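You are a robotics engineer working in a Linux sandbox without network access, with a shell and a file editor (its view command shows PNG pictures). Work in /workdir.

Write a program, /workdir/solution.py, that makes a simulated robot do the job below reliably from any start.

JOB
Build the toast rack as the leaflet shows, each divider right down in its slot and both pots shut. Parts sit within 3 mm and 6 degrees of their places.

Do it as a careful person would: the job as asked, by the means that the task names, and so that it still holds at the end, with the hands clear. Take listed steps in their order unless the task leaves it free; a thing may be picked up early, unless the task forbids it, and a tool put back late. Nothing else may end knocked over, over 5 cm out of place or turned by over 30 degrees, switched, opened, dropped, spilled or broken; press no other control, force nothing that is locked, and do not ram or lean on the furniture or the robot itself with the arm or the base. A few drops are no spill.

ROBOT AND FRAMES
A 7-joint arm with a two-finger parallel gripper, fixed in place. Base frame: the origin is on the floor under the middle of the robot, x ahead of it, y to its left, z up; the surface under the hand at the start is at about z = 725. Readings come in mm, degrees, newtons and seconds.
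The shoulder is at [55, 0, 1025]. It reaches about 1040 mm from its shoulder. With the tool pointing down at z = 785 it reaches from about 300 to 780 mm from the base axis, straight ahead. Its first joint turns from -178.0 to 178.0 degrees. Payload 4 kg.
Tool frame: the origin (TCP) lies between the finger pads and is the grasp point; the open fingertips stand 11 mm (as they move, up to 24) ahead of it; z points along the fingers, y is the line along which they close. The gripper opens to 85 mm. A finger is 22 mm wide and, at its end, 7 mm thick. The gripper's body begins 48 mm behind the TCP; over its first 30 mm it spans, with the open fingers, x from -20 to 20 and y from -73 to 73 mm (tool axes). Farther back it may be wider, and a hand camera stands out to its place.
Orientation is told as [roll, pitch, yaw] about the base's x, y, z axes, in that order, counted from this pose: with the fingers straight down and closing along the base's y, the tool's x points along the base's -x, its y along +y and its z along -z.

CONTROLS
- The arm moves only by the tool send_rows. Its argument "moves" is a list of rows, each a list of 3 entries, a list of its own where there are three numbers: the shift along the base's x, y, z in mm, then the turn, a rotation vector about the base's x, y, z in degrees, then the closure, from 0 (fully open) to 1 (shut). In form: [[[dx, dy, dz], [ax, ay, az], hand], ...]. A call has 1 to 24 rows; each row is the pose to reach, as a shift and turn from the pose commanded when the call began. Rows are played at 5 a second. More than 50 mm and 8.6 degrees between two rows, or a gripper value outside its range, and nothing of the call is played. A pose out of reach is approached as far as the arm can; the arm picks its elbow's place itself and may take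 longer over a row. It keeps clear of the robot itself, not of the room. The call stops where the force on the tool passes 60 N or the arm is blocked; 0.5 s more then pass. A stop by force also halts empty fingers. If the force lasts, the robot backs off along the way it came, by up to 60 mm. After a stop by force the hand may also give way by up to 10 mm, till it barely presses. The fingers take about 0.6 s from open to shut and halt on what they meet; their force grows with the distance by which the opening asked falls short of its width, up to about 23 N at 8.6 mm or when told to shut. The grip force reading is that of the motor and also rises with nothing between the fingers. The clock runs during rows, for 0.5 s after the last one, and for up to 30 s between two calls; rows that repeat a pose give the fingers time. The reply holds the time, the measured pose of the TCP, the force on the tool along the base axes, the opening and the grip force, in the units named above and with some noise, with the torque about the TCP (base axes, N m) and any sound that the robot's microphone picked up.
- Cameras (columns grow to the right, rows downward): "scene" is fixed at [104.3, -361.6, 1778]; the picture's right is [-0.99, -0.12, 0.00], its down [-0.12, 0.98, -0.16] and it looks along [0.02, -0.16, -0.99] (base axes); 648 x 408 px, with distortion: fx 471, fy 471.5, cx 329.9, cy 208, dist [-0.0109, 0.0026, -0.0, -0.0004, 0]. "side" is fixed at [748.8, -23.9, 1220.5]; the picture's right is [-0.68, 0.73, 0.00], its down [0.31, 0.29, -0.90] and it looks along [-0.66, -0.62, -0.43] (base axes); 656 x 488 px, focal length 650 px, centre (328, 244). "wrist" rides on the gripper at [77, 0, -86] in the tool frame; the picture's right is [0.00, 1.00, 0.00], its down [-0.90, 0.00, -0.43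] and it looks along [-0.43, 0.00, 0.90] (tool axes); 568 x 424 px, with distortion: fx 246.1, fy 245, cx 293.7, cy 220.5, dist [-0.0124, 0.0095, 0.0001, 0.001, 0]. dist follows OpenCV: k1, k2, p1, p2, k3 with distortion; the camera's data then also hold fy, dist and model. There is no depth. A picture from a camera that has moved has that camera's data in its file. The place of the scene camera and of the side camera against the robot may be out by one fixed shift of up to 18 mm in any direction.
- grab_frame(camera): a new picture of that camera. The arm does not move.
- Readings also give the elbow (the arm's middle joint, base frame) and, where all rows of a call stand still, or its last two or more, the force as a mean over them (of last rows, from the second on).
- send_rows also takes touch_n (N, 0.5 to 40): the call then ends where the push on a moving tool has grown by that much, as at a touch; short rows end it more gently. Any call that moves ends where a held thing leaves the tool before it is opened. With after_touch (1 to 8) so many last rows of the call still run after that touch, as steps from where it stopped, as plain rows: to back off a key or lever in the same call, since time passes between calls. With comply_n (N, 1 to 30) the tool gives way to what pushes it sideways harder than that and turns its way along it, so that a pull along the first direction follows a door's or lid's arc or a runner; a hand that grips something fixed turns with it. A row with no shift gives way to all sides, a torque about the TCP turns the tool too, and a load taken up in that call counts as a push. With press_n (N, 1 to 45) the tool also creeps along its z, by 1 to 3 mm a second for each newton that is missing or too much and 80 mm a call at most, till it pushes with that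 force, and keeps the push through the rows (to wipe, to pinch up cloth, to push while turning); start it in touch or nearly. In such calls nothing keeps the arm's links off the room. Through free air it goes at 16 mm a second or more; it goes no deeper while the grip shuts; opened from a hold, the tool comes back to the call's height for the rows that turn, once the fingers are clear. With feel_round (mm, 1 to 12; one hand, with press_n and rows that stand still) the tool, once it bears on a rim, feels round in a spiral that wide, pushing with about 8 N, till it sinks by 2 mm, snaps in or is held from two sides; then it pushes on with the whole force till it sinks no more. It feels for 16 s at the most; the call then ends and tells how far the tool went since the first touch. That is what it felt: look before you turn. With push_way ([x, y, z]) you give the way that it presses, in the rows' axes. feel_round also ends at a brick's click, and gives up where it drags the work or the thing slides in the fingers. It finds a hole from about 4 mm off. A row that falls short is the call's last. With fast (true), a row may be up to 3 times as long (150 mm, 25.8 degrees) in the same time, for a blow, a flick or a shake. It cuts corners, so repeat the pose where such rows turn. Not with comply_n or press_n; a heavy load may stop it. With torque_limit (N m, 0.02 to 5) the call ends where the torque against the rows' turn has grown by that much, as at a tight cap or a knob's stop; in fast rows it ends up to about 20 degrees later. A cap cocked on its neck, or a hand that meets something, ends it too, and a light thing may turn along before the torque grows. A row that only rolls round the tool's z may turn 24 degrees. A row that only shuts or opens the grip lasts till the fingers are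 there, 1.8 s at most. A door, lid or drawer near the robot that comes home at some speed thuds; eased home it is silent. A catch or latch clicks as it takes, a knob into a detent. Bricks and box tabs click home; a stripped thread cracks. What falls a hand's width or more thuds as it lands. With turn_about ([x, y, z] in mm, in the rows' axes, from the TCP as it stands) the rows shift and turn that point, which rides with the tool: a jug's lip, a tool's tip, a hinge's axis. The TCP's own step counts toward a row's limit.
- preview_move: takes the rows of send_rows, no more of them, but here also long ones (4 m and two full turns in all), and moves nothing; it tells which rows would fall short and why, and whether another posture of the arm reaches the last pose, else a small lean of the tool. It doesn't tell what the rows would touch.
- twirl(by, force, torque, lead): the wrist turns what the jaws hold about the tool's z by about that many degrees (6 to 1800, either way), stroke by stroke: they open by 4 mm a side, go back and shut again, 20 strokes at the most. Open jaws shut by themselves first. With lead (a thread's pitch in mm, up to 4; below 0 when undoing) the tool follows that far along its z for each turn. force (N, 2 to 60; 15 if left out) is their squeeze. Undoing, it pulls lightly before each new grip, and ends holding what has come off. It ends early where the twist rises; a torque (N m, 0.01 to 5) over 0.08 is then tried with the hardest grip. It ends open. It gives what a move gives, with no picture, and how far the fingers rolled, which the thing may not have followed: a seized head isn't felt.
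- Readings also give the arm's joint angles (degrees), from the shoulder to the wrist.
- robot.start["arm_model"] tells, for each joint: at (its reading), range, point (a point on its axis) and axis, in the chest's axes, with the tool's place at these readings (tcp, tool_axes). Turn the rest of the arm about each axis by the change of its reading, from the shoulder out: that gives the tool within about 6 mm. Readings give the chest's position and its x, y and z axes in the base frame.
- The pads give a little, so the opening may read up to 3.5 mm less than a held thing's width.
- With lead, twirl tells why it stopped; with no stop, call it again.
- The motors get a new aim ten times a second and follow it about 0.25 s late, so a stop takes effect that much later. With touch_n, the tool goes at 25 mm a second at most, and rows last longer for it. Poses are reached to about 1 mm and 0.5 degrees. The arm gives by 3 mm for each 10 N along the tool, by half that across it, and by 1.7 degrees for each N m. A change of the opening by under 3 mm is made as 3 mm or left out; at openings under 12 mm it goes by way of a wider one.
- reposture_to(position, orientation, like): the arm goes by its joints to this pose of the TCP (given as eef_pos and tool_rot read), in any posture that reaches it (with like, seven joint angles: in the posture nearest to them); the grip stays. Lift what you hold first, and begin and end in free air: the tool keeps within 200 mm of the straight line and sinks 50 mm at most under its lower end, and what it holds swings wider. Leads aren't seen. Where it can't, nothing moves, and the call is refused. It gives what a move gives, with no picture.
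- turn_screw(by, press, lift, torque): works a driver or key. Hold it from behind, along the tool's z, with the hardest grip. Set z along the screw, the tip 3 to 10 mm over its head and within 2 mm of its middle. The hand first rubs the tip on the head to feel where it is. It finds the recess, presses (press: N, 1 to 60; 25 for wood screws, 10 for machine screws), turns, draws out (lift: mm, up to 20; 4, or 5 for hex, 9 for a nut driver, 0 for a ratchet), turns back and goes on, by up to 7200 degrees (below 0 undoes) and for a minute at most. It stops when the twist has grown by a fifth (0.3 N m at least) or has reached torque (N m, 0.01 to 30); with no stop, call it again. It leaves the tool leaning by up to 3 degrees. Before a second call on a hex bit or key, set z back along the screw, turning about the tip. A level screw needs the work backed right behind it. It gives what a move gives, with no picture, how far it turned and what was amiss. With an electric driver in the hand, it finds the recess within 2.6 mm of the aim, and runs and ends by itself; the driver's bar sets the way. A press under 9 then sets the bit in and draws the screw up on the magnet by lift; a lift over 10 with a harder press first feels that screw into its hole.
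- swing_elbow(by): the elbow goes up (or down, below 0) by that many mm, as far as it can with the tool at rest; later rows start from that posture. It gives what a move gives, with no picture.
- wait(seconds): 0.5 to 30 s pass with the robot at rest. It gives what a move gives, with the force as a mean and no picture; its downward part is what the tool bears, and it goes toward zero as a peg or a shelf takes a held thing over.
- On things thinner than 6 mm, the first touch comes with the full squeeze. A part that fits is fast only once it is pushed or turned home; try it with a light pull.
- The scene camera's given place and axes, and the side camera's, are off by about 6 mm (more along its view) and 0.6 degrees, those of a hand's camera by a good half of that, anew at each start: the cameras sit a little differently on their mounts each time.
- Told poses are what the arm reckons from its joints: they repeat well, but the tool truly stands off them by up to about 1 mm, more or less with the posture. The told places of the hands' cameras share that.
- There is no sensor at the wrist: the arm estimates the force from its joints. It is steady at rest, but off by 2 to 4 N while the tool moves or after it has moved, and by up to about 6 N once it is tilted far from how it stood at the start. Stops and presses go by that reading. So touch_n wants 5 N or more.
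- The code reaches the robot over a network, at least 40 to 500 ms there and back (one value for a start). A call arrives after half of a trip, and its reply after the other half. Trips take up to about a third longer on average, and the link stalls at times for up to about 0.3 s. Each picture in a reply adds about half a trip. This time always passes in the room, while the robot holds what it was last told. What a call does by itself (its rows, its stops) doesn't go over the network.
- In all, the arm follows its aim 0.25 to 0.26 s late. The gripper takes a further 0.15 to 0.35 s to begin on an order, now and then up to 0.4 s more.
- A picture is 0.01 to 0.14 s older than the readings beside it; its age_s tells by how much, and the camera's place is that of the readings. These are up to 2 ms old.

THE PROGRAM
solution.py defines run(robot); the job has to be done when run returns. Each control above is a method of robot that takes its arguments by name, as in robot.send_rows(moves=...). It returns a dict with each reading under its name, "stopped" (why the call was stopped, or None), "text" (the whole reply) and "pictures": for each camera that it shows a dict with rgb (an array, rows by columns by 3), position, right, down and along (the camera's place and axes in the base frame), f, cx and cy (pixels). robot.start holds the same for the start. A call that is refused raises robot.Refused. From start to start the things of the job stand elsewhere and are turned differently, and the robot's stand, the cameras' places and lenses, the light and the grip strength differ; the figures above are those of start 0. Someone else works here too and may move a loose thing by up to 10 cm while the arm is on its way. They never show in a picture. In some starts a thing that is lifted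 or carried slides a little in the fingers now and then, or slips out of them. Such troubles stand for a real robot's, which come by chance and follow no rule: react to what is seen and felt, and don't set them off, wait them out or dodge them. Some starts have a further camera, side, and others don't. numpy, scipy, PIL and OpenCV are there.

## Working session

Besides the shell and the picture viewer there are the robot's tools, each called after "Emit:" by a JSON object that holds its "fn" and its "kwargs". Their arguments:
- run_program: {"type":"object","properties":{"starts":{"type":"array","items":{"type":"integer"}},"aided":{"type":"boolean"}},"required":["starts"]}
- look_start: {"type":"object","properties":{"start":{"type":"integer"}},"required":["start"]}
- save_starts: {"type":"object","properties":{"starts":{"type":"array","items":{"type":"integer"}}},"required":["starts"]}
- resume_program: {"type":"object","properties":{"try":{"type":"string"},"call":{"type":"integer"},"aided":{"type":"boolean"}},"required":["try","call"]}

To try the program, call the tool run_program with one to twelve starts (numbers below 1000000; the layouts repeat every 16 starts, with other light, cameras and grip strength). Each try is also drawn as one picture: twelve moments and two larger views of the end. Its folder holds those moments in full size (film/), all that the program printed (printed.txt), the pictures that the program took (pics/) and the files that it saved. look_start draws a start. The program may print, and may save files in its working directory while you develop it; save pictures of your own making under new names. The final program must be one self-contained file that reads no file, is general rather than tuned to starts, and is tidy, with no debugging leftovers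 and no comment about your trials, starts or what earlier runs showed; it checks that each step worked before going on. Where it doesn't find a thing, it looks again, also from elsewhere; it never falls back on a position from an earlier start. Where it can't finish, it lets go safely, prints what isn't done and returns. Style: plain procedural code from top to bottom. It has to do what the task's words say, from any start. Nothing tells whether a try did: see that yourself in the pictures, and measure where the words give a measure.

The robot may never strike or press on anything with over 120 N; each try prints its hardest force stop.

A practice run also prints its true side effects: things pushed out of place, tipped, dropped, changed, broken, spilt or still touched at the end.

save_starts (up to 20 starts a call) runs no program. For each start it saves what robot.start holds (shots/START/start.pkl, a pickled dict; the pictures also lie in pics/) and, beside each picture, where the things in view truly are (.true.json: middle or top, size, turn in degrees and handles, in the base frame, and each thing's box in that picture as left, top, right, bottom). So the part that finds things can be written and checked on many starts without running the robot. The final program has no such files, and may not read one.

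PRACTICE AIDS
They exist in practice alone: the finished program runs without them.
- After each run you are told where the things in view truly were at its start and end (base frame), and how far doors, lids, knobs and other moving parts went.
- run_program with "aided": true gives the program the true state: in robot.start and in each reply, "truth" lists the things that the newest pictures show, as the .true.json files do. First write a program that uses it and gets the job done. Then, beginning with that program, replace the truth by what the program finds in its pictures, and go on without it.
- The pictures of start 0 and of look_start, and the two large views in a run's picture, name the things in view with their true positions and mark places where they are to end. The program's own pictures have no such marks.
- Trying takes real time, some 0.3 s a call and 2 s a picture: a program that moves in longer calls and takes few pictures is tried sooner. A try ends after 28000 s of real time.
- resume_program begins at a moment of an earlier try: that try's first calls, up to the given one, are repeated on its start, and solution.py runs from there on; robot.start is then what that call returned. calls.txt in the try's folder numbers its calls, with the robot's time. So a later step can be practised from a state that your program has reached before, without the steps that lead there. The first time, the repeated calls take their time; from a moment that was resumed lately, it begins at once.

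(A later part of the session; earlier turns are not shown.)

View /workdir/pics/a.png

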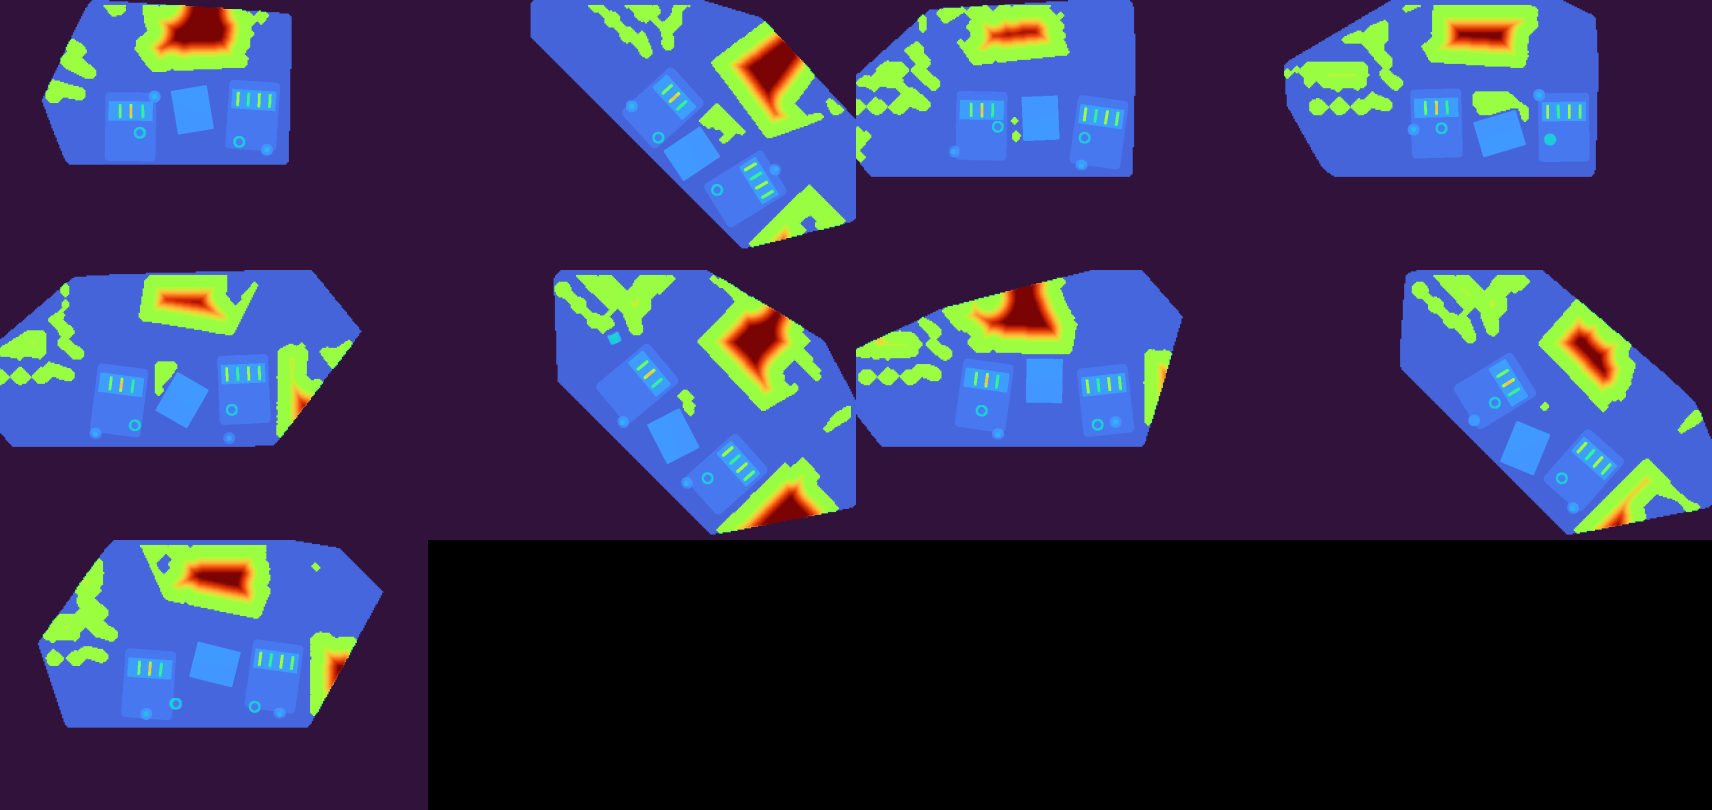

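```bash
cd /workdir && ls -la . dev dev/src runs | head -120 && cat dev/src/10_shapes.py dev/src/15_state.py
```

```text
.:
total 44
drwxr-xr-x  7 agent agent  4096 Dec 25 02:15 .
drwxr-xr-x 22 root  root   4096 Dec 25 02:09 ..
drwxr-xr-x  3 agent agent  4096 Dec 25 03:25 dev
-rw-r--r--  1 agent agent   775 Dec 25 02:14 mont.py
drwxr-xr-x  2 agent agent  4096 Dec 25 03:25 pics
drwxr-xr-x 35 agent agent  4096 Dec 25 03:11 runs
drwxr-xr-x 18 agent agent  4096 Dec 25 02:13 shots
-rw-r--r--  1 agent agent 10569 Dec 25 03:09 solution.py
drwxr-xr-x  3 agent agent  4096 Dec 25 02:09 start0

dev:
total 86908
drwxr-xr-x 3 agent agent     4096 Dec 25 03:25 .
drwxr-xr-x 7 agent agent     4096 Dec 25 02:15 ..
-rw-r--r-- 1 agent agent     5637 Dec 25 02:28 aided.py
-rw-r--r-- 1 agent agent     3303 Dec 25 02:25 ba1.py
-rw-r--r-- 1 agent agent     2180 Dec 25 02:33 base_lib.py
-rw-r--r-- 1 agent agent      877 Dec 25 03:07 chk.py
-rw-r--r-- 1 agent agent  1751120 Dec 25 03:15 col.pkl
-rw-r--r-- 1 agent agent     1888 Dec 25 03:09 col2.py
-rw-r--r-- 1 agent agent     5197 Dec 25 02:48 collect.py
-rw-r--r-- 1 agent agent     1071 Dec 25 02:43 dist.py
-rw-r--r-- 1 agent agent 87146430 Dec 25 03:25 g9.pkl
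-rw-r--r-- 1 agent agent     1640 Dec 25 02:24 geo.py
-rw-r--r-- 1 agent agent     3482 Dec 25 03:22 h.py
-rw-r--r-- 1 agent agent      493 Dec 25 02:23 m.py
drwxr-xr-x 2 agent agent     4096 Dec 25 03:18 src
-rw-r--r-- 1 agent agent      463 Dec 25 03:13 t1.py
-rw-r--r-- 1 agent agent     1196 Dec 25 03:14 t2.py
-rw-r--r-- 1 agent agent     1970 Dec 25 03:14 t3.py
-rw-r--r-- 1 agent agent     1595 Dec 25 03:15 t4.py
-rw-r--r-- 1 agent agent      920 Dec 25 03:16 t5.py
-rw-r--r-- 1 agent agent     1570 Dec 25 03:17 t6.py
-rw-r--r-- 1 agent agent     1651 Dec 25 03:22 t7.py
-rw-r--r-- 1 agent agent      633 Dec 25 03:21 t8.py

dev/src:
total 48
drwxr-xr-x 2 agent agent  4096 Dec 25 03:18 .
drwxr-xr-x 3 agent agent  4096 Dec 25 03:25 ..
-rw-r--r-- 1 agent agent  6517 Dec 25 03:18 10_shapes.py
-rw-r--r-- 1 agent agent  1204 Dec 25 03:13 15_state.py
-rw-r--r-- 1 agent agent 11841 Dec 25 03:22 20_vision.py
-rw-r--r-- 1 agent agent 10396 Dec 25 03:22 25_search.py
-rw-r--r-- 1 agent agent  2204 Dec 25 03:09 30_motion.py

runs:
total 140
drwxr-xr-x 35 agent agent 4096 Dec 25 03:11 .
drwxr-xr-x  7 agent agent 4096 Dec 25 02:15 ..
drwxr-xr-x  3 agent agent 4096 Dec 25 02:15 002_start13
drwxr-xr-x  4 agent agent 4096 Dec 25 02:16 003_start13
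drwxr-xr-x  4 agent agent 4096 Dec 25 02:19 004_start13
drwxr-xr-x  4 agent agent 4096 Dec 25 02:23 005_start13
drwxr-xr-x  4 agent agent 4096 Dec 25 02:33 006_start13
drwxr-xr-x  4 agent agent 4096 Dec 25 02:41 007_start0
drwxr-xr-x  4 agent agent 4096 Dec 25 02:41 007_start1
drwxr-xr-x  4 agent agent 4096 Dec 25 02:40 007_start10
drwxr-xr-x  4 agent agent 4096 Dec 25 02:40 007_start11
drwxr-xr-x  4 agent agent 4096 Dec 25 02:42 007_start2
drwxr-xr-x  4 agent agent 4096 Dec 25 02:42 007_start3
drwxr-xr-x  4 agent agent 4096 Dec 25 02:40 007_start4
drwxr-xr-x  4 agent agent 4096 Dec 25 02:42 007_start5
drwxr-xr-x  4 agent agent 4096 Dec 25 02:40 007_start6
drwxr-xr-x  4 agent agent 4096 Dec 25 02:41 007_start7
drwxr-xr-x  4 agent agent 4096 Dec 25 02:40 007_start8
drwxr-xr-x  4 agent agent 4096 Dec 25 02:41 007_start9
drwxr-xr-x  4 agent agent 4096 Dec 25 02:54 008_start17
drwxr-xr-x  4 agent agent 4096 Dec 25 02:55 008_start22
drwxr-xr-x  4 agent agent 4096 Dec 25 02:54 008_start26
drwxr-xr-x  4 agent agent 4096 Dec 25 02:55 008_start31
drwxr-xr-x  4 agent agent 4096 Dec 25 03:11 009_start32
drwxr-xr-x  4 agent agent 4096 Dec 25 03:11 009_start33
drwxr-xr-x  4 agent agent 4096 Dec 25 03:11 009_start34
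drwxr-xr-x  4 agent agent 4096 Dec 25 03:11 009_start35
drwxr-xr-x  4 agent agent 4096 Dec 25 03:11 009_start36
drwxr-xr-x  4 agent agent 4096 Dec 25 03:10 009_start37
drwxr-xr-x  4 agent agent 4096 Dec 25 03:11 009_start39
drwxr-xr-x  4 agent agent 4096 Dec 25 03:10 009_start40
drwxr-xr-x  4 agent agent 4096 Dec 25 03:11 009_start43
drwxr-xr-x  4 agent agent 4096 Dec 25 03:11 009_start45
drwxr-xr-x  4 agent agent 4096 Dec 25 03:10 009_start46
drwxr-xr-x  4 agent agent 4096 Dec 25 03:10 009_start47
"""Build the toast rack, guided by the wrist camera.

Every thing is found by fitting its shape to the edges in the pictures. Each part is picked,
measured again in the fingers, lowered into its place under a touch guard and then checked.
A part that has slipped, fallen or been moved is searched for and, if need be, set down and
taken anew. Lengths are mm, angles degrees, poses 4 x 4 matrices in the robot's base frame.
"""
import cv2
import numpy as np
from numpy.linalg import inv, norm
from scipy import ndimage
from scipy.spatial.transform import Rotation


# ---------------------------------------------------------------- poses

def shift(x, y, z):
    pose = np.eye(4)
    pose[:3, 3] = x, y, z
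    return pose


def turn(x, y, z):
    pose = np.eye(4)
    pose[:3, :3] = cv2.Rodrigues(np.radians(np.array([x, y, z], float)))[0]
    return pose


def apply(pose, points):
    return points @ pose[:3, :3].T + pose[:3, 3]


def raised(pose, height):
    return shift(0, 0, height) @ pose


def unit(vectors):
    return vectors / np.maximum(norm(vectors, axis=-1, keepdims=True), 1e-9)


def dot(a, b):
    return (a * b).sum(-1)


def angle(a, b):
    return np.degrees(np.arccos(np.clip(dot(unit(a), unit(b)), -1, 1)))


def turn_between(start, end):
    """The rotation vector, in base axes, that takes one pose's axes to the other's."""
    return Rotation.from_matrix(end[:3, :3] @ start[:3, :3].T).as_rotvec(degrees=True)


def swing(a, b):
    """The shortest turn from direction a to direction b, as a rotation vector."""
    return unit(np.cross(a, b)) * angle(a, b)


UP = np.array([0.0, 0.0, 1.0])
FINGERS_DOWN = turn(0, 180, 0)


# ---------------------------------------------------------------- shapes

def prism(outline, bottom, top):
    """Rings of corners of an outline in x and y, drawn out along z."""
    outline = np.array(outline, float)
    middle = np.tile(outline.mean(0), (len(outline), 1))
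    return np.array([np.c_[ring, np.full(len(ring), z)] for ring, z in
                     ((middle, bottom), (outline, bottom), (outline, top), (middle, top))])


def block(x0, x1, y0, y1, z0, z1):
    return prism([(x0, y0), (x1, y0), (x1, y1), (x0, y1)], z0, z1)


def lathe(profile, sides=32):
    """Rings of corners of a profile of (radius, z), spun round z."""
    a = np.arange(sides) * 2 * np.pi / sides
    return np.array([np.c_[r * np.cos(a), r * np.sin(a), np.full(sides, z)] for r, z in profile])


def triangles_of(rings):
    a, d = rings[:-1], rings[1:]
    b, c = np.roll(a, -1, 1), np.roll(d, -1, 1)
    faces = np.concatenate([np.stack([a, b, c], 2), np.stack([a, c, d], 2)]).reshape(-1, 3, 3)
    return faces[norm(np.cross(faces[:, 1] - faces[:, 0], faces[:, 2] - faces[:, 0]), axis=1) > 1e-6]


def edges_of(rings, step):
    """Samples along the edges: place, direction and the normals of the two faces that meet."""
    a, d = rings[:-1], rings[1:]
    b, c = np.roll(a, -1, 1), np.roll(d, -1, 1)
    normals = unit(np.cross(c - a, d - b))
    round_rings = np.stack([d[:-1], c[:-1], normals[:-1], normals[1:]], 2).reshape(-1, 4, 3)
    across_rings = np.stack([a, d, np.roll(normals, 1, 1), normals], 2).reshape(-1, 4, 3)
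    samples = []
    for start, end, one, other in np.concatenate([round_rings, across_rings]):
        length = norm(end - start)
        if length > 0.5 and one @ other < 0.999:
            count = max(1, round(length / step))
            samples += [(start + (end - start) * (k + 0.5) / count, (end - start) / length, one, other)
                        for k in range(count)]
    return np.array(samples)


def shape(bodies, step, holes=()):
    """Triangles, edge samples and scattered skin points of some bodies, with the rims of holes."""
    faces = np.concatenate([triangles_of(rings) for rings in bodies])
    edges = np.concatenate([edges_of(rings, step) for rings in bodies])
    rims = np.concatenate([edges[:0]] + [edges_of(rings[::-1], step) for rings in holes])
    rims = rims[rims[:, 2, 2] < -0.9]
    rims[:, 2] = UP
    spans = np.cross(faces[:, 1] - faces[:, 0], faces[:, 2] - faces[:, 0])
    areas = norm(spans, axis=1) / 2
    dice = np.random.default_rng(0)
    picks = dice.choice(len(faces), int(areas.sum() / 2), p=areas / areas.sum())
    skin = (faces[picks] * dice.dirichlet([1, 1, 1], len(picks))[:, :, None]).sum(1)
    corners = faces.reshape(-1, 3)
    middle = (corners.min(0) + corners.max(0)) / 2
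    return dict(faces=faces, edges=np.concatenate([edges, rims]),
                is_hole=np.arange(len(edges) + len(rims)) >= len(edges),
                skin=skin, normals=unit(spans)[picks],
                middle=middle, radius=norm(corners - middle, axis=1).max())


def slot_hole(x, y, top):
    return block(x - 3.4, x + 3.4, y - 22.3, y + 22.3, top - SLOT_DEPTH, top - 1.2)


def divider_shape(height, ring=False):
    """A slice of toast standing on its tenon, x across its faces and y along its width."""
    half = [(22, 0), (22, SLOT_DEPTH), (26, SLOT_DEPTH), (26, height - 22), (28.7, height - 15),
            (26, height - 7), (22, height - 3), (13, height - 1)]
    bodies = [prism(half + [(0, height)] + [(-y, z) for y, z in half[::-1]], -3, 3)]
    if ring:
        tube = [(15.75 + 2.75 * np.cos(a), 2.75 * np.sin(a)) for a in np.radians(range(0, 361, 45))]
        bodies.append(lathe(tube, 24) + [0, height + 16.5, 0])
    return shape([rings[..., [2, 0, 1]] for rings in bodies], 3)


def board_shape(slots):
    arc = np.radians([0, 30, 60, 90])
    quarter = np.c_[94 + 16 * np.cos(arc), 134 + 16 * np.sin(arc)]
    half = np.concatenate([quarter, quarter[::-1] * [-1, 1]])
    bodies = [prism(np.concatenate([half, -half]), 0, 8), block(-95, 95, 30, 110, 8, HOLDER_TOP)]
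    return shape(bodies, 8, [slot_hole(x, HOLDER_ROW, HOLDER_TOP) for x in slots])


SLOT_DEPTH, WELL_DEPTH, PLUG_DEPTH = 11.5, 9.0, 6.5
BASE_TOP, SLOT_ROW, WELL_ROW = 20.0, 36.5, -42.2
HOLDER_TOP, HOLDER_ROW = 23.0, 70.0
POT_HEIGHT = 36.0
HOLDER_SLOTS = {'pink': (-72, -24, 24, 72), 'purple': (-48, 0, 48)}

BASE = shape([block(-95, 95, -77.5, 77.5, 0, BASE_TOP)], 5,
             [slot_hole(x, SLOT_ROW, BASE_TOP) for x in range(-75, 76, 25)]
             + [lathe([(0, 11), (24, 11), (24, 18.8), (0, 18.8)]) + [x, WELL_ROW, 0] for x in (-45, 45)])
POT = shape([lathe([(0, 0), (22.7, 0), (23, POT_HEIGHT), (20.3, POT_HEIGHT), (20.3, 3), (0, 3)])], 4)
LID = shape([lathe([(0, 0), (19.5, 0), (19.5, PLUG_DEPTH), (23.5, PLUG_DEPTH), (23.5, 7.8),
                    (8, 13), (8, 22), (5, 25), (0, 25)])], 4)


# ---------------------------------------------------------------- the robot and what it knows

SHOULDER = np.array([55.0, 0.0, 1025.0])
FULL_OPENING = 85.0

arm = {}        # the robot, the tool's pose, the opening, the closure asked and the part held
rig = {}        # the camera's mount on the tool, its colour cast and the table's height
things = {}     # name: shape, colour and pose (None while it is not known)


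def fingertip(opening):
    """How far the fingertips stand ahead of the TCP."""
    return np.sqrt(56.7 ** 2 - (opening / 2 - 5.5) ** 2) - 32


def gripper_boxes(opening):
    """Pads, links, palm and body in the tool frame, as x, y and z ranges."""
    y, tip = opening / 2, fingertip(opening)
    finger = [(-11, 11, y, y + 7.5, tip - 38, tip), (-13.5, 13.5, y + 3, y + 16, tip - 45, tip - 18),
              (-19.5, 19.5, y - 4, y + 33, -90, tip - 40)]
    other = [(x0, x1, -y1, -y0, z0, z1) for x0, x1, y0, y1, z0, z1 in finger]
    return finger + other + [(-20, 20, -y, y, -90, -49), (-38, 38, -43, 43, -150, -76)]


WRIST_BOXES = [(38, 100, -15, 15, -118, -78), (-68, -35, -15, 15, -120, -80),
               (-47, 88, -47, 47, -172, -146), (-47, 47, -47, 47, -360, -140)]
```

```bash
cd /workdir && cat dev/src/20_vision.py dev/src/25_search.py
```

```text
# ---------------------------------------------------------------- pictures

# Hue and saturation range in the plane of ln(R/G) and ln(G/B), and the range of ln(brightness)
# against the picture's general level.
COLOURS = {
    'marble': (0, 0.0, 0.02, -0.9, 2.0), 'mat': (-100, 0.0, 0.1, -1.2, -0.4),
    'pink': (6, 0.17, 0.33, -2.0, 1.0), 'purple': (-72, 0.18, 0.32, -2.0, 1.0),
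    'brass': (66, 0.55, 1.6, -1.5, 1.0), 'walnut': (30, 0.24, 0.46, -1.8, -0.5),
    'cherry': (33, 0.56, 1.0, -1.4, 0.4), 'maple': (52, 0.28, 0.46, -0.9, 1.0),
    'yellow': (79, 0.55, 1.5, -1.2, 1.0), 'red': (6, 0.55, 1.5, -1.7, 0.6),
    'table': (56, 0.28, 0.46, -0.9, 0.6),
}


def make_view(picture, tool, opening):
    rgb = cv2.GaussianBlur(picture['rgb'].astype(np.float32), (0, 0), 0.6)
    logs = np.log(rgb + 6)
    light = np.log(rgb.mean(2) + 6)
    gripper = np.concatenate([triangles_of(block(*box)) for box in gripper_boxes(opening)])
    return dict(picture=picture, rgb=rgb, tint=logs[..., :2] - logs[..., 1:], tool=tool,
                light=light - np.percentile(light[:len(light) * 3 // 5], 70),
                gripper=apply(tool, gripper), likeness={})


def likeness(view, colour):
    """For each pixel, from 0 to 1, how well it suits a colour, and suits it better than the others."""
    if not view['likeness']:
        a, b = (np.moveaxis(view['tint'], 2, 0) - rig['cast'][:, None, None]).astype(np.float32)
        misfits = {}
        for name, (hue, pale, rich, dark, bright) in COLOURS.items():
            cos, sin = np.float32([np.cos(np.radians(hue)), np.sin(np.radians(hue))])
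            along, across = a * cos + b * sin, b * cos - a * sin
            misfits[name] = ((across / (0.045 + 0.11 * np.clip(along, 0, rich))) ** 2
                             + ((along - np.clip(along, pale, rich)) / (0.045 + 0.15 * pale)) ** 2
                             + ((view['light'] - np.clip(view['light'], dark, bright)) / 0.2) ** 2)
        least = np.min(list(misfits.values()), 0)
        view['likeness'] = {name: np.exp(0.4 * least - 0.8 * misfit) for name, misfit in misfits.items()}
    return view['likeness'][colour]


def eye_of(view):
    return (view['tool'] @ rig['mount'])[:3, 3]


def project(view, points):
    """Pixel places of points; those behind the camera land far outside the picture."""
    picture = view['picture']
    x, y, z = np.moveaxis(apply(inv(view['tool'] @ rig['mount']), points), -1, 0)
    z = np.maximum(z, 0.4 * np.hypot(x, y) + 1e-6)
    x, y = x / z, y / z
    k1, k2, p1, p2, k3 = picture.get('dist', np.zeros(5))
    r = x * x + y * y
    radial = 1 + np.clip(r * (k1 + r * (k2 + r * k3)), -0.2, 0.2)
    u = x * radial + 2 * p1 * x * y + p2 * (r + 2 * x * x)
    v = y * radial + 2 * p2 * x * y + p1 * (r + 2 * y * y)
    return np.stack([picture['f'] * u + picture['cx'], picture.get('fy', picture['f']) * v + picture['cy']], -1)


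def in_picture(view, pixels, border=4):
    rows, columns = view['light'].shape
    return ((pixels > border) & (pixels < [columns - 1 - border, rows - 1 - border])).all(-1)


def sample(image, pixels, outside=0.0):
    """The image's values at a two-dimensional array of pixel places."""
    return cv2.remap(image, pixels.astype(np.float32), None, cv2.INTER_LINEAR, borderValue=outside)


def hidden(points, eye, faces):
    """Which points have one of the triangles between them and the eye."""
    a, b, c = np.moveaxis(faces - eye, 1, 0)
    walls = np.stack([np.cross(b, a), np.cross(c, b), np.cross(a, c)])
    volume = dot(a, walls[1])
    front = volume > 0
    shares = walls[:, front] @ (points - eye).T
    return ((shares > 0).all(0) & (shares.sum(0) > volume[front, None])).any(0)


def middle_of(thing, pose):
    return apply(pose, thing['shape']['middle'])


def pose_in(view, thing):
    """Where a thing is in a view; one that is held rides with the tool."""
    return view['tool'] @ thing['in_hand'] if thing is arm['held'] else thing['pose']


def blockers(view, thing, pose):
    """The triangles of the gripper and of the known things that may hide a thing."""
    eye, faces = eye_of(view), [view['gripper']]
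    ray = middle_of(thing, pose) - eye
    for other in things.values():
        if other is not thing and pose_in(view, other) is not None:
            other_ray = middle_of(other, pose_in(view, other)) - eye
            spread = thing['shape']['radius'] / norm(ray) + other['shape']['radius'] / norm(other_ray)
            if np.radians(angle(ray, other_ray)) < 1.1 * spread:
                faces.append(apply(pose_in(view, other), other['shape']['faces']))
    return np.concatenate(faces)


# ---------------------------------------------------------------- fitting shapes to edges

def visible_edges(view, thing, pose, screen):
    """The thing's edge samples in sight: their places, the way each moves outward in the picture
    (in pixels per mm), their pixels and outward normals there, and which lie on the outline."""
    form, eye = thing['shape'], eye_of(view)
    points = apply(pose, form['edges'][:, 0])
    along, one, other = np.moveaxis(form['edges'][:, 1:] @ pose[:3, :3].T, 1, 0)
    rays = unit(points - eye)
    one_faces, other_faces = -dot(rays, one), -dot(rays, other)
    outline = ((one_faces > 0) != (other_faces > 0)) | form['is_hole']
    crease = (np.minimum(one_faces, other_faces) > 0.15) & (dot(one, other) < 0.5)
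    pixels = project(view, points)
    keep = (outline | crease) & in_picture(view, pixels) & (abs(dot(rays, along)) < 0.95)
    outward = unit(np.cross(rays, along))
    outward *= np.sign(dot(outward, np.where(form['is_hole'][:, None], other, one + other)))[:, None]
    probes = points + np.where(form['is_hole'][:, None], 1.5 * one, 0.5 * (one + other))
    keep[keep] = ~hidden(probes[keep], eye, np.concatenate([screen, apply(pose, form['faces'])]))
    points, along, outward, pixels = points[keep], along[keep], outward[keep], pixels[keep]
    normals = unit(project(view, points + 0.1 * along) - pixels)[:, ::-1] * [1, -1]
    gain = dot(project(view, points + 0.1 * outward) - pixels, normals) / 0.1
    return points, outward * abs(gain)[:, None], pixels, normals * np.sign(gain)[:, None], outline[keep]


def match_edges(view, thing, pose, screen, reach):
    """Look along each edge sample's normal, up to reach pixels, for the edge in the picture."""
    points, pulls, pixels, normals, outline = visible_edges(view, thing, pose, screen)
    if not len(points):
        return points, pulls, np.zeros(0), np.zeros(0), outline
    steps = np.arange(-reach - 2, reach + 2.1, 0.5)
    line = pixels[:, None] + normals[:, None] * steps[:, None]
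    beside = normals[:, None, ::-1] * [1, -1]
    colours = sum(sample(view['rgb'], line + k * beside) for k in (-1, 0, 1)) / 3
    suits = sample(likeness(view, thing['colour']), line)
    contrast = norm(colours[:, 5:-3] - colours[:, 3:-5], axis=2) / (colours[:, 4:-4].mean(2) + 25)
    sharp = norm(colours[:, 2:] - colours[:, :-2], axis=2)
    before, here, after = sharp[:, 2:-4], sharp[:, 3:-3], sharp[:, 4:-2]
    inside, outside = np.maximum(suits[:, :-8], suits[:, 1:-7]), suits[:, 8:]
    merit = (here >= np.maximum(before, after)) * contrast / (contrast + 0.12) * np.where(
        outline[:, None], (0.1 + 0.9 * inside) * (1 - 0.5 * outside), 0.1 + 0.6 * np.sqrt(inside * outside))
    steps = steps[4:-4]
    best = (np.arange(len(points)), np.argmax(merit * np.exp(-(steps / (reach + 1)) ** 2), axis=1))
    bend = np.maximum(2 * here - before - after, 1e-6)[best]
    offsets = steps[best[1]] + np.clip((after - before)[best] / bend / 4, -0.25, 0.25)
    return points, pulls, offsets, merit[best], outline


def edge_equations(view, thing, pose, screen, reach):
    """Weighted rows that tie a small shift and turn of the thing to the offsets of its edges."""
    points, pulls, offsets, merit, outline = match_edges(view, thing, pose, screen, reach)
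    weights = np.sqrt(merit * (outline | (reach <= 4)) / (1 + (offsets / (0.4 * reach)) ** 2))
    return points, pulls * weights[:, None], offsets * weights


def motion_rows(points, pulls, frame):
    """How the offsets change with a shift and a turn of the points, in a frame's axes."""
    return np.c_[pulls @ frame[:3, :3], np.radians(np.cross(points - frame[:3, 3], pulls)) @ frame[:3, :3]]


def fit(thing, pose, views, slack, frame=None, reaches=(8, 6, 4, 3, 2, 1.5)):
    """Move a pose onto the edges in the views. Slack is how far it may be out, as three shifts
    and three turns in the frame's axes (by default the thing's own, about its middle)."""
    frame = pose @ shift(*thing['shape']['middle']) if frame is None else frame
    screens = [blockers(view, thing, pose) for view in views]
    start, change, stiffness = inv(frame) @ pose, np.zeros(6), 1 / np.array(slack, float) ** 2
    for reach in reaches:
        points, pulls, offsets = map(np.concatenate, zip(*[
            edge_equations(view, thing, pose, screen, reach) for view, screen in zip(views, screens)]))
        rows = motion_rows(points, pulls, frame @ shift(*change[:3]))
        trust = 2 / reach
        change += np.linalg.solve(trust * rows.T @ rows + np.diag(stiffness),
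                                  trust * rows.T @ offsets - stiffness * change)
        pose = frame @ shift(*change[:3]) @ turn(*change[3:]) @ start
    return pose


def support(thing, pose, views):
    """How well the views bear a pose out: the share of its outline that shows as an edge of the
    right colour, and a score over all its edges for choosing between poses."""
    _, _, offsets, merit, outline = map(np.concatenate, zip(*[
        match_edges(view, thing, pose, blockers(view, thing, pose), 1.5) for view in views]))
    found = np.minimum(merit / 0.3, 1) * np.exp(-(offsets / 1.0) ** 2 / 2)
    return found[outline].sum() / (outline.sum() + 4), (found - np.where(outline, 0.45, 0.3)).sum()


def best_fit(thing, guesses, views, slack, **options):
    """Fit each guess and return the best pose with its share of outline found."""
    poses = [fit(thing, guess, views, slack, **options) for guess in guesses]
    shares, scores = zip(*[support(thing, pose, views) for pose in poses])
    return poses[np.argmax(scores)], shares[np.argmax(scores)]


def calibrate(thing, views):
    """Find the camera's true mount and the table's height from views of a thing that stands flat."""
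    stiffness = 1 / np.array([20, 20, 10, 0.02, 0.02, 20, 4, 4, 4, 0.6, 0.6, 0.6]) ** 2
    start, mount, change = thing['pose'], rig['mount'], np.zeros(12)
    for reach in (10, 8, 6, 4, 3, 2, 1.5, 1.5):
        rows, offsets = [], []
        for view in views:
            screen = blockers(view, thing, thing['pose'])
            points, pulls, offset = edge_equations(view, thing, thing['pose'], screen, reach)
            rows.append(np.c_[motion_rows(points, pulls, thing['pose']),
                              -motion_rows(points, pulls, view['tool'] @ rig['mount'])])
            offsets.append(offset)
        rows, offsets = np.concatenate(rows), np.concatenate(offsets)
        change += np.linalg.solve(rows.T @ rows + np.diag(stiffness), rows.T @ offsets - stiffness * change)
        thing['pose'] = start @ shift(*change[:3]) @ turn(0, 0, change[5])
        rig['mount'] = mount @ shift(*change[6:9]) @ turn(*change[9:])
    rig['table'] = thing['pose'][2, 3]
    log('calibration', change, rig['table'])  #DBG


def balance_colours(views):
    """Take the camera's colour cast from the white top of the base."""
    top = apply(things['base']['pose'], lattice((0, 0), 70, [BASE_TOP], 5)[0])
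    tints = [sample(view['tint'], project(view, top), (np.nan, np.nan))[sample(covered(view, []), project(view, top), 1) == 0]
             for view in views]
    rig['cast'] = np.nanmedian(np.concatenate(tints), 0)
    for view in views:
        view['likeness'] = {}


# ---------------------------------------------------------------- searching

LOOSE = (6, 6, 6, 15, 15, 15)       # slack of a part that may lie any way
FLAT = (8, 8, 0.3, 0.02, 0.02, 5)   # slack of a thing that stands flat on the table
SEEN, SURE = 0.45, 0.65             # shares of a thing's outline found: enough, and beyond doubt


def covered(view, others):
    """The pixels taken up by the gripper and by some known things."""
    mask = np.zeros(view['light'].shape, np.uint8)
    faces = [view['gripper']] + [apply(pose_in(view, other), other['shape']['faces']) for other in others]
    for corners in project(view, np.concatenate(faces)):
        cv2.fillConvexPoly(mask, corners.round().astype(np.int32), 1)
    return cv2.dilate(mask, np.ones((3, 3)))


def lattice(middle, half_size, heights, step):
    """Points on a square grid round a place, at some heights, as an array over z, y and x."""
    ticks = np.arange(-half_size, half_size + 0.1, step)
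    z, y, x = np.meshgrid(heights, middle[1] + ticks, middle[0] + ticks, indexing='ij')
    return np.stack([x, y, z], -1).astype(np.float32)


def gather(points, views, images, masks):
    """The mean of the images where they show some points in space, and how many of them do."""
    total, count = 0, 0
    for view, image, mask in zip(views, images, masks):
        pixels = project(view, points.reshape(-1, points.shape[-2], 3))
        shown = 1 - sample(mask, pixels, 1).astype(np.float32)
        total, count = total + shown * sample(image.astype(np.float32), pixels), count + shown
    return (total / np.maximum(count, 1)).reshape(points.shape[:-1]), count.reshape(points.shape[:-1])


def peaks(values, spacing, count):
    """Indices of the highest local maxima."""
    places = np.argwhere((values == ndimage.maximum_filter(values, spacing)) & (values >= 0.4 * values.max()))
    return [tuple(place) for place in places[np.argsort(-values[tuple(places.T)])[:count]]]


def find_flat(thing, views):
    """Find the base or a board: a bright rectangle of its colour that lies flat on the table."""
    points = lattice(rig['middle'], 560, [rig['table'] + thing['top']], 5)[0]
    images = [likeness(view, thing['colour']) * np.clip(1 + view['light'] / 0.5, 0, 1) for view in views]
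    suits = gather(points, views, images, [covered(view, []) for view in views])[0]
    half = thing['shape']['faces'].max((0, 1))[:2]
    window, yaws, scores = lattice((0, 0), 210, [0], 5)[0], np.arange(0, 180, 4), []
    for yaw in yaws:
        beyond = (abs(apply(turn(0, 0, -yaw), window))[..., :2] - half).max(-1)
        inside, band = beyond < 0, (beyond > 0) & (beyond < 20)
        scores.append(cv2.filter2D(suits, -1, inside / inside.sum() - band / band.sum()))
    guesses = [shift(*points[place][:2], rig['table']) @ turn(0, 0, yaws[np.argmax(scores, 0)[place]] + flip)
               for place in peaks(np.max(scores, 0), 15, 3) for flip in (0, 180)]
    pose, share = best_fit(thing, guesses, views, FLAT, reaches=(12, 10, 8, 6, 4, 3, 2))
    log('flat', thing['name'], pose[:3, 3], share, len(guesses))  #DBG
    thing['pose'] = pose if share > 0.7 * SEEN else None


def rough_poses(thing, points, suits):
    """Poses that lay the thing's skin, but not its surroundings, in a volume of its colour."""
    form, dice = thing['shape'], np.random.default_rng(0)
    edges = form['edges'][dice.choice(len(form['edges']), 60)]
    probes = np.concatenate([form['skin'][:30], edges[:30, 0] - 2 * unit(edges[:30, 2] + edges[:30, 3]),
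                             edges[:, 0] + 5 * unit(edges[:, 2] + edges[:, 3])]) - form['middle']
    weights = np.r_[np.full(60, 1.0), np.full(60, -0.6)] / 60
    origin, cell = points[0, 0, 0], points[0, 0, 1, 0] - points[0, 0, 0, 0]

    def score(places, turns):
        cells = ((probes @ turns.as_matrix().transpose(0, 2, 1) + places[:, None] - origin) / cell + 0.5).astype(int)
        z, y, x = np.moveaxis(np.clip(cells[..., ::-1], 0, np.array(suits.shape) - 1), -1, 0)
        return suits[z, y, x] @ weights

    chance = (suits.astype(float) ** 3).ravel() + 1e-9
    places = points.reshape(-1, 3)[dice.choice(chance.size, 5000, p=chance / chance.sum())]
    turns = Rotation.random(5000, random_state=dice)
    best = np.argsort(-score(places, turns))[:40]
    for size in np.geomspace(1, 0.15, 10):
        parents = np.repeat(best, 30)
        steps = dice.normal(size=(len(parents), 6)) * size * (np.arange(len(parents)) % 30 > 0)[:, None]
        places, turns = places[parents] + 6 * steps[:, :3], Rotation.from_rotvec(0.25 * steps[:, 3:]) * turns[parents]
        scores = score(places, turns)
        best = scores.reshape(-1, 30).argmax(1) + 30 * np.arange(40)
    poses = []
    for k in best[np.argsort(-scores[best])]:
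        pose = shift(*places[k]) @ turn(*turns[k].as_rotvec(degrees=True)) @ shift(*-form['middle'])
        if not any(alike(thing, pose, other, 8, 20) for other in poses):
            poses.append(pose)
    return poses[:4]


def misplacement(part, pose, other):
    """The distance and the angle between two poses of a part, its symmetry set aside."""
    tilt = angle(pose[:3, 2], other[:3, 2])
    spin = 0 if part['round'] else 90 - abs(90 - angle(pose[:3, 0], other[:3, 0]))
    return norm(middle_of(part, pose) - middle_of(part, other)), max(tilt, spin)


def alike(part, pose, other, distance, degrees):
    apart, turned = misplacement(part, pose, other)
    return apart < distance and turned < degrees


def evidence(view, part):
    """Where a view shows a part's colour: with its highlights filled in, and without the bare table."""
    suits = likeness(view, part['colour'])
    if part['round']:
        return np.maximum(suits, ndimage.binary_fill_holes(suits > 0.5))
    table = likeness(view, 'table') * (1 - covered(view, known(FURNITURE)))
    level = cv2.blur(table * view['light'], (91, 91)) / (cv2.blur(table, (91, 91)) + 1e-3)
    return suits * (1 - table * np.clip(1.6 - (view['light'] - level) / 0.14, 0, 1))


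def known(names):
    return [things[name] for name in names if things[name]['pose'] is not None or things[name] is arm['held']]


def nearest_views(point, views, count):
    """The closest of the views that show a point clear of the fingers."""
    showing = [view for view in views if in_picture(view, project(view, point), 15)
               and not hidden(point[None], eye_of(view), view['gripper'])[0]]
    return sorted(showing, key=lambda view: norm(eye_of(view) - point))[:count]


def find_part(part, views):
    """Search the whole work area for a part, however it lies. Returns its pose and its share."""
    masks = [covered(view, [other for other in known(PARTS) if other is not part]) for view in views]
    images = [np.log(evidence(view, part) + 0.05) for view in views]
    ground = height_map(known(FURNITURE), np.where(rig['on_table'], rig['table'], np.inf), 1)

    def volume(points):
        suits, count = gather(points, views, images, masks)
        return np.exp(suits) * np.minimum(count / 2, 1) ** 2 * (points[..., 2] > height_at(ground, points) - 2)

    points = lattice(rig['middle'], 520, rig['table'] + np.arange(3, 80, 7), 7)
    finds = [(None, 0)]
    for place in peaks(ndimage.gaussian_filter(volume(points), 1.3, mode='constant'), 9, 3):
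        close = nearest_views(points[place], views, 5)
        if len(close) > 1 and finds[-1][1] < SURE:
            near = lattice(points[place], part['shape']['radius'] + 35, rig['table'] + np.arange(-4, 140, 2), 2)
            guesses = rough_poses(part, near, volume(near))
            middle = part['shape']['middle']
            if part['round']:
                guesses += [shift(*middle_of(part, guesses[0])) @ rest @ shift(*-middle) for rest in part['rests']]
            pose, _ = best_fit(part, guesses, close, LOOSE)
            flips = [pose, pose @ shift(*middle) @ turn(180, 0, 0) @ shift(*-middle)]
            finds.append(best_fit(part, flips, close, LOOSE))
            log('   search', part['name'], points[place], middle_of(part, finds[-1][0]), finds[-1][0][:3, 2], finds[-1][1])  #DBG
    return max(finds, key=lambda find: find[1])


# ---------------------------------------------------------------- what stands in the way

MAP_CELL, MAP_SIZE = 2.0, 1100


def map_cells(points):
    cells = np.clip(points[..., :2] / MAP_CELL + MAP_SIZE / 2, 0, MAP_SIZE - 1).astype(int)
    return cells[..., 1], cells[..., 0]


def height_at(heights, points):
    return heights[map_cells(points)]


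def height_map(some_things, floor, spread=3):
    """The height of the highest surface over each cell, widened over some cells."""
    heights = np.array(np.broadcast_to(floor, (MAP_SIZE, MAP_SIZE)), np.float32)
    for thing in some_things:
        if thing is not arm['held']:
            points = apply(thing['pose'], np.concatenate([thing['shape']['skin'], thing['shape']['edges'][:, 0]]))
            np.maximum.at(heights, map_cells(points), points[:, 2].astype(np.float32))
    return cv2.dilate(heights, np.ones((spread, spread)))


def map_table(views):
    """Map the table's extent, and the height to allow for whatever else stands on it.
    Such things are taken to be beaker-high, and large ones to rise like the leaning leaflet."""
    cell = 3 * MAP_CELL
    points = lattice((0, 0), MAP_CELL * MAP_SIZE / 2, [rig['table']], cell)[0]
    masks = [covered(view, known(things)) for view in views]
    wood, count = gather(points, views, [likeness(view, 'table') for view in views], masks)
    mat = gather(points, views, [likeness(view, 'mat') for view in views], masks)[0]
    ours = height_at(height_map(known(things), 0, 15), points) > 0
    patches = ndimage.label(ndimage.binary_opening(wood > 0.5, iterations=2) | ours)[0]
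    top = np.isin(patches, patches[ours]) & (patches > 0)
    extent = cv2.fillConvexPoly(np.zeros(top.shape, np.uint8), cv2.convexHull(np.argwhere(top)[:, ::-1]), 1) > 0
    taken = ndimage.binary_opening(extent & ~ours & (count > 0) & (wood + mat < 0.4), iterations=2)
    taken = ndimage.binary_closing(taken, iterations=4) & ~ours
    depth = ndimage.distance_transform_edt(taken | ~extent) * cell
    heights = rig['table'] + taken * np.clip(1.75 * depth, 95, 280)
    rig['clutter'], rig['on_table'] = (cv2.resize(layer.astype(np.float32), (MAP_SIZE, MAP_SIZE), interpolation=cv2.INTER_NEAREST)
                                       for layer in (heights, extent))
```

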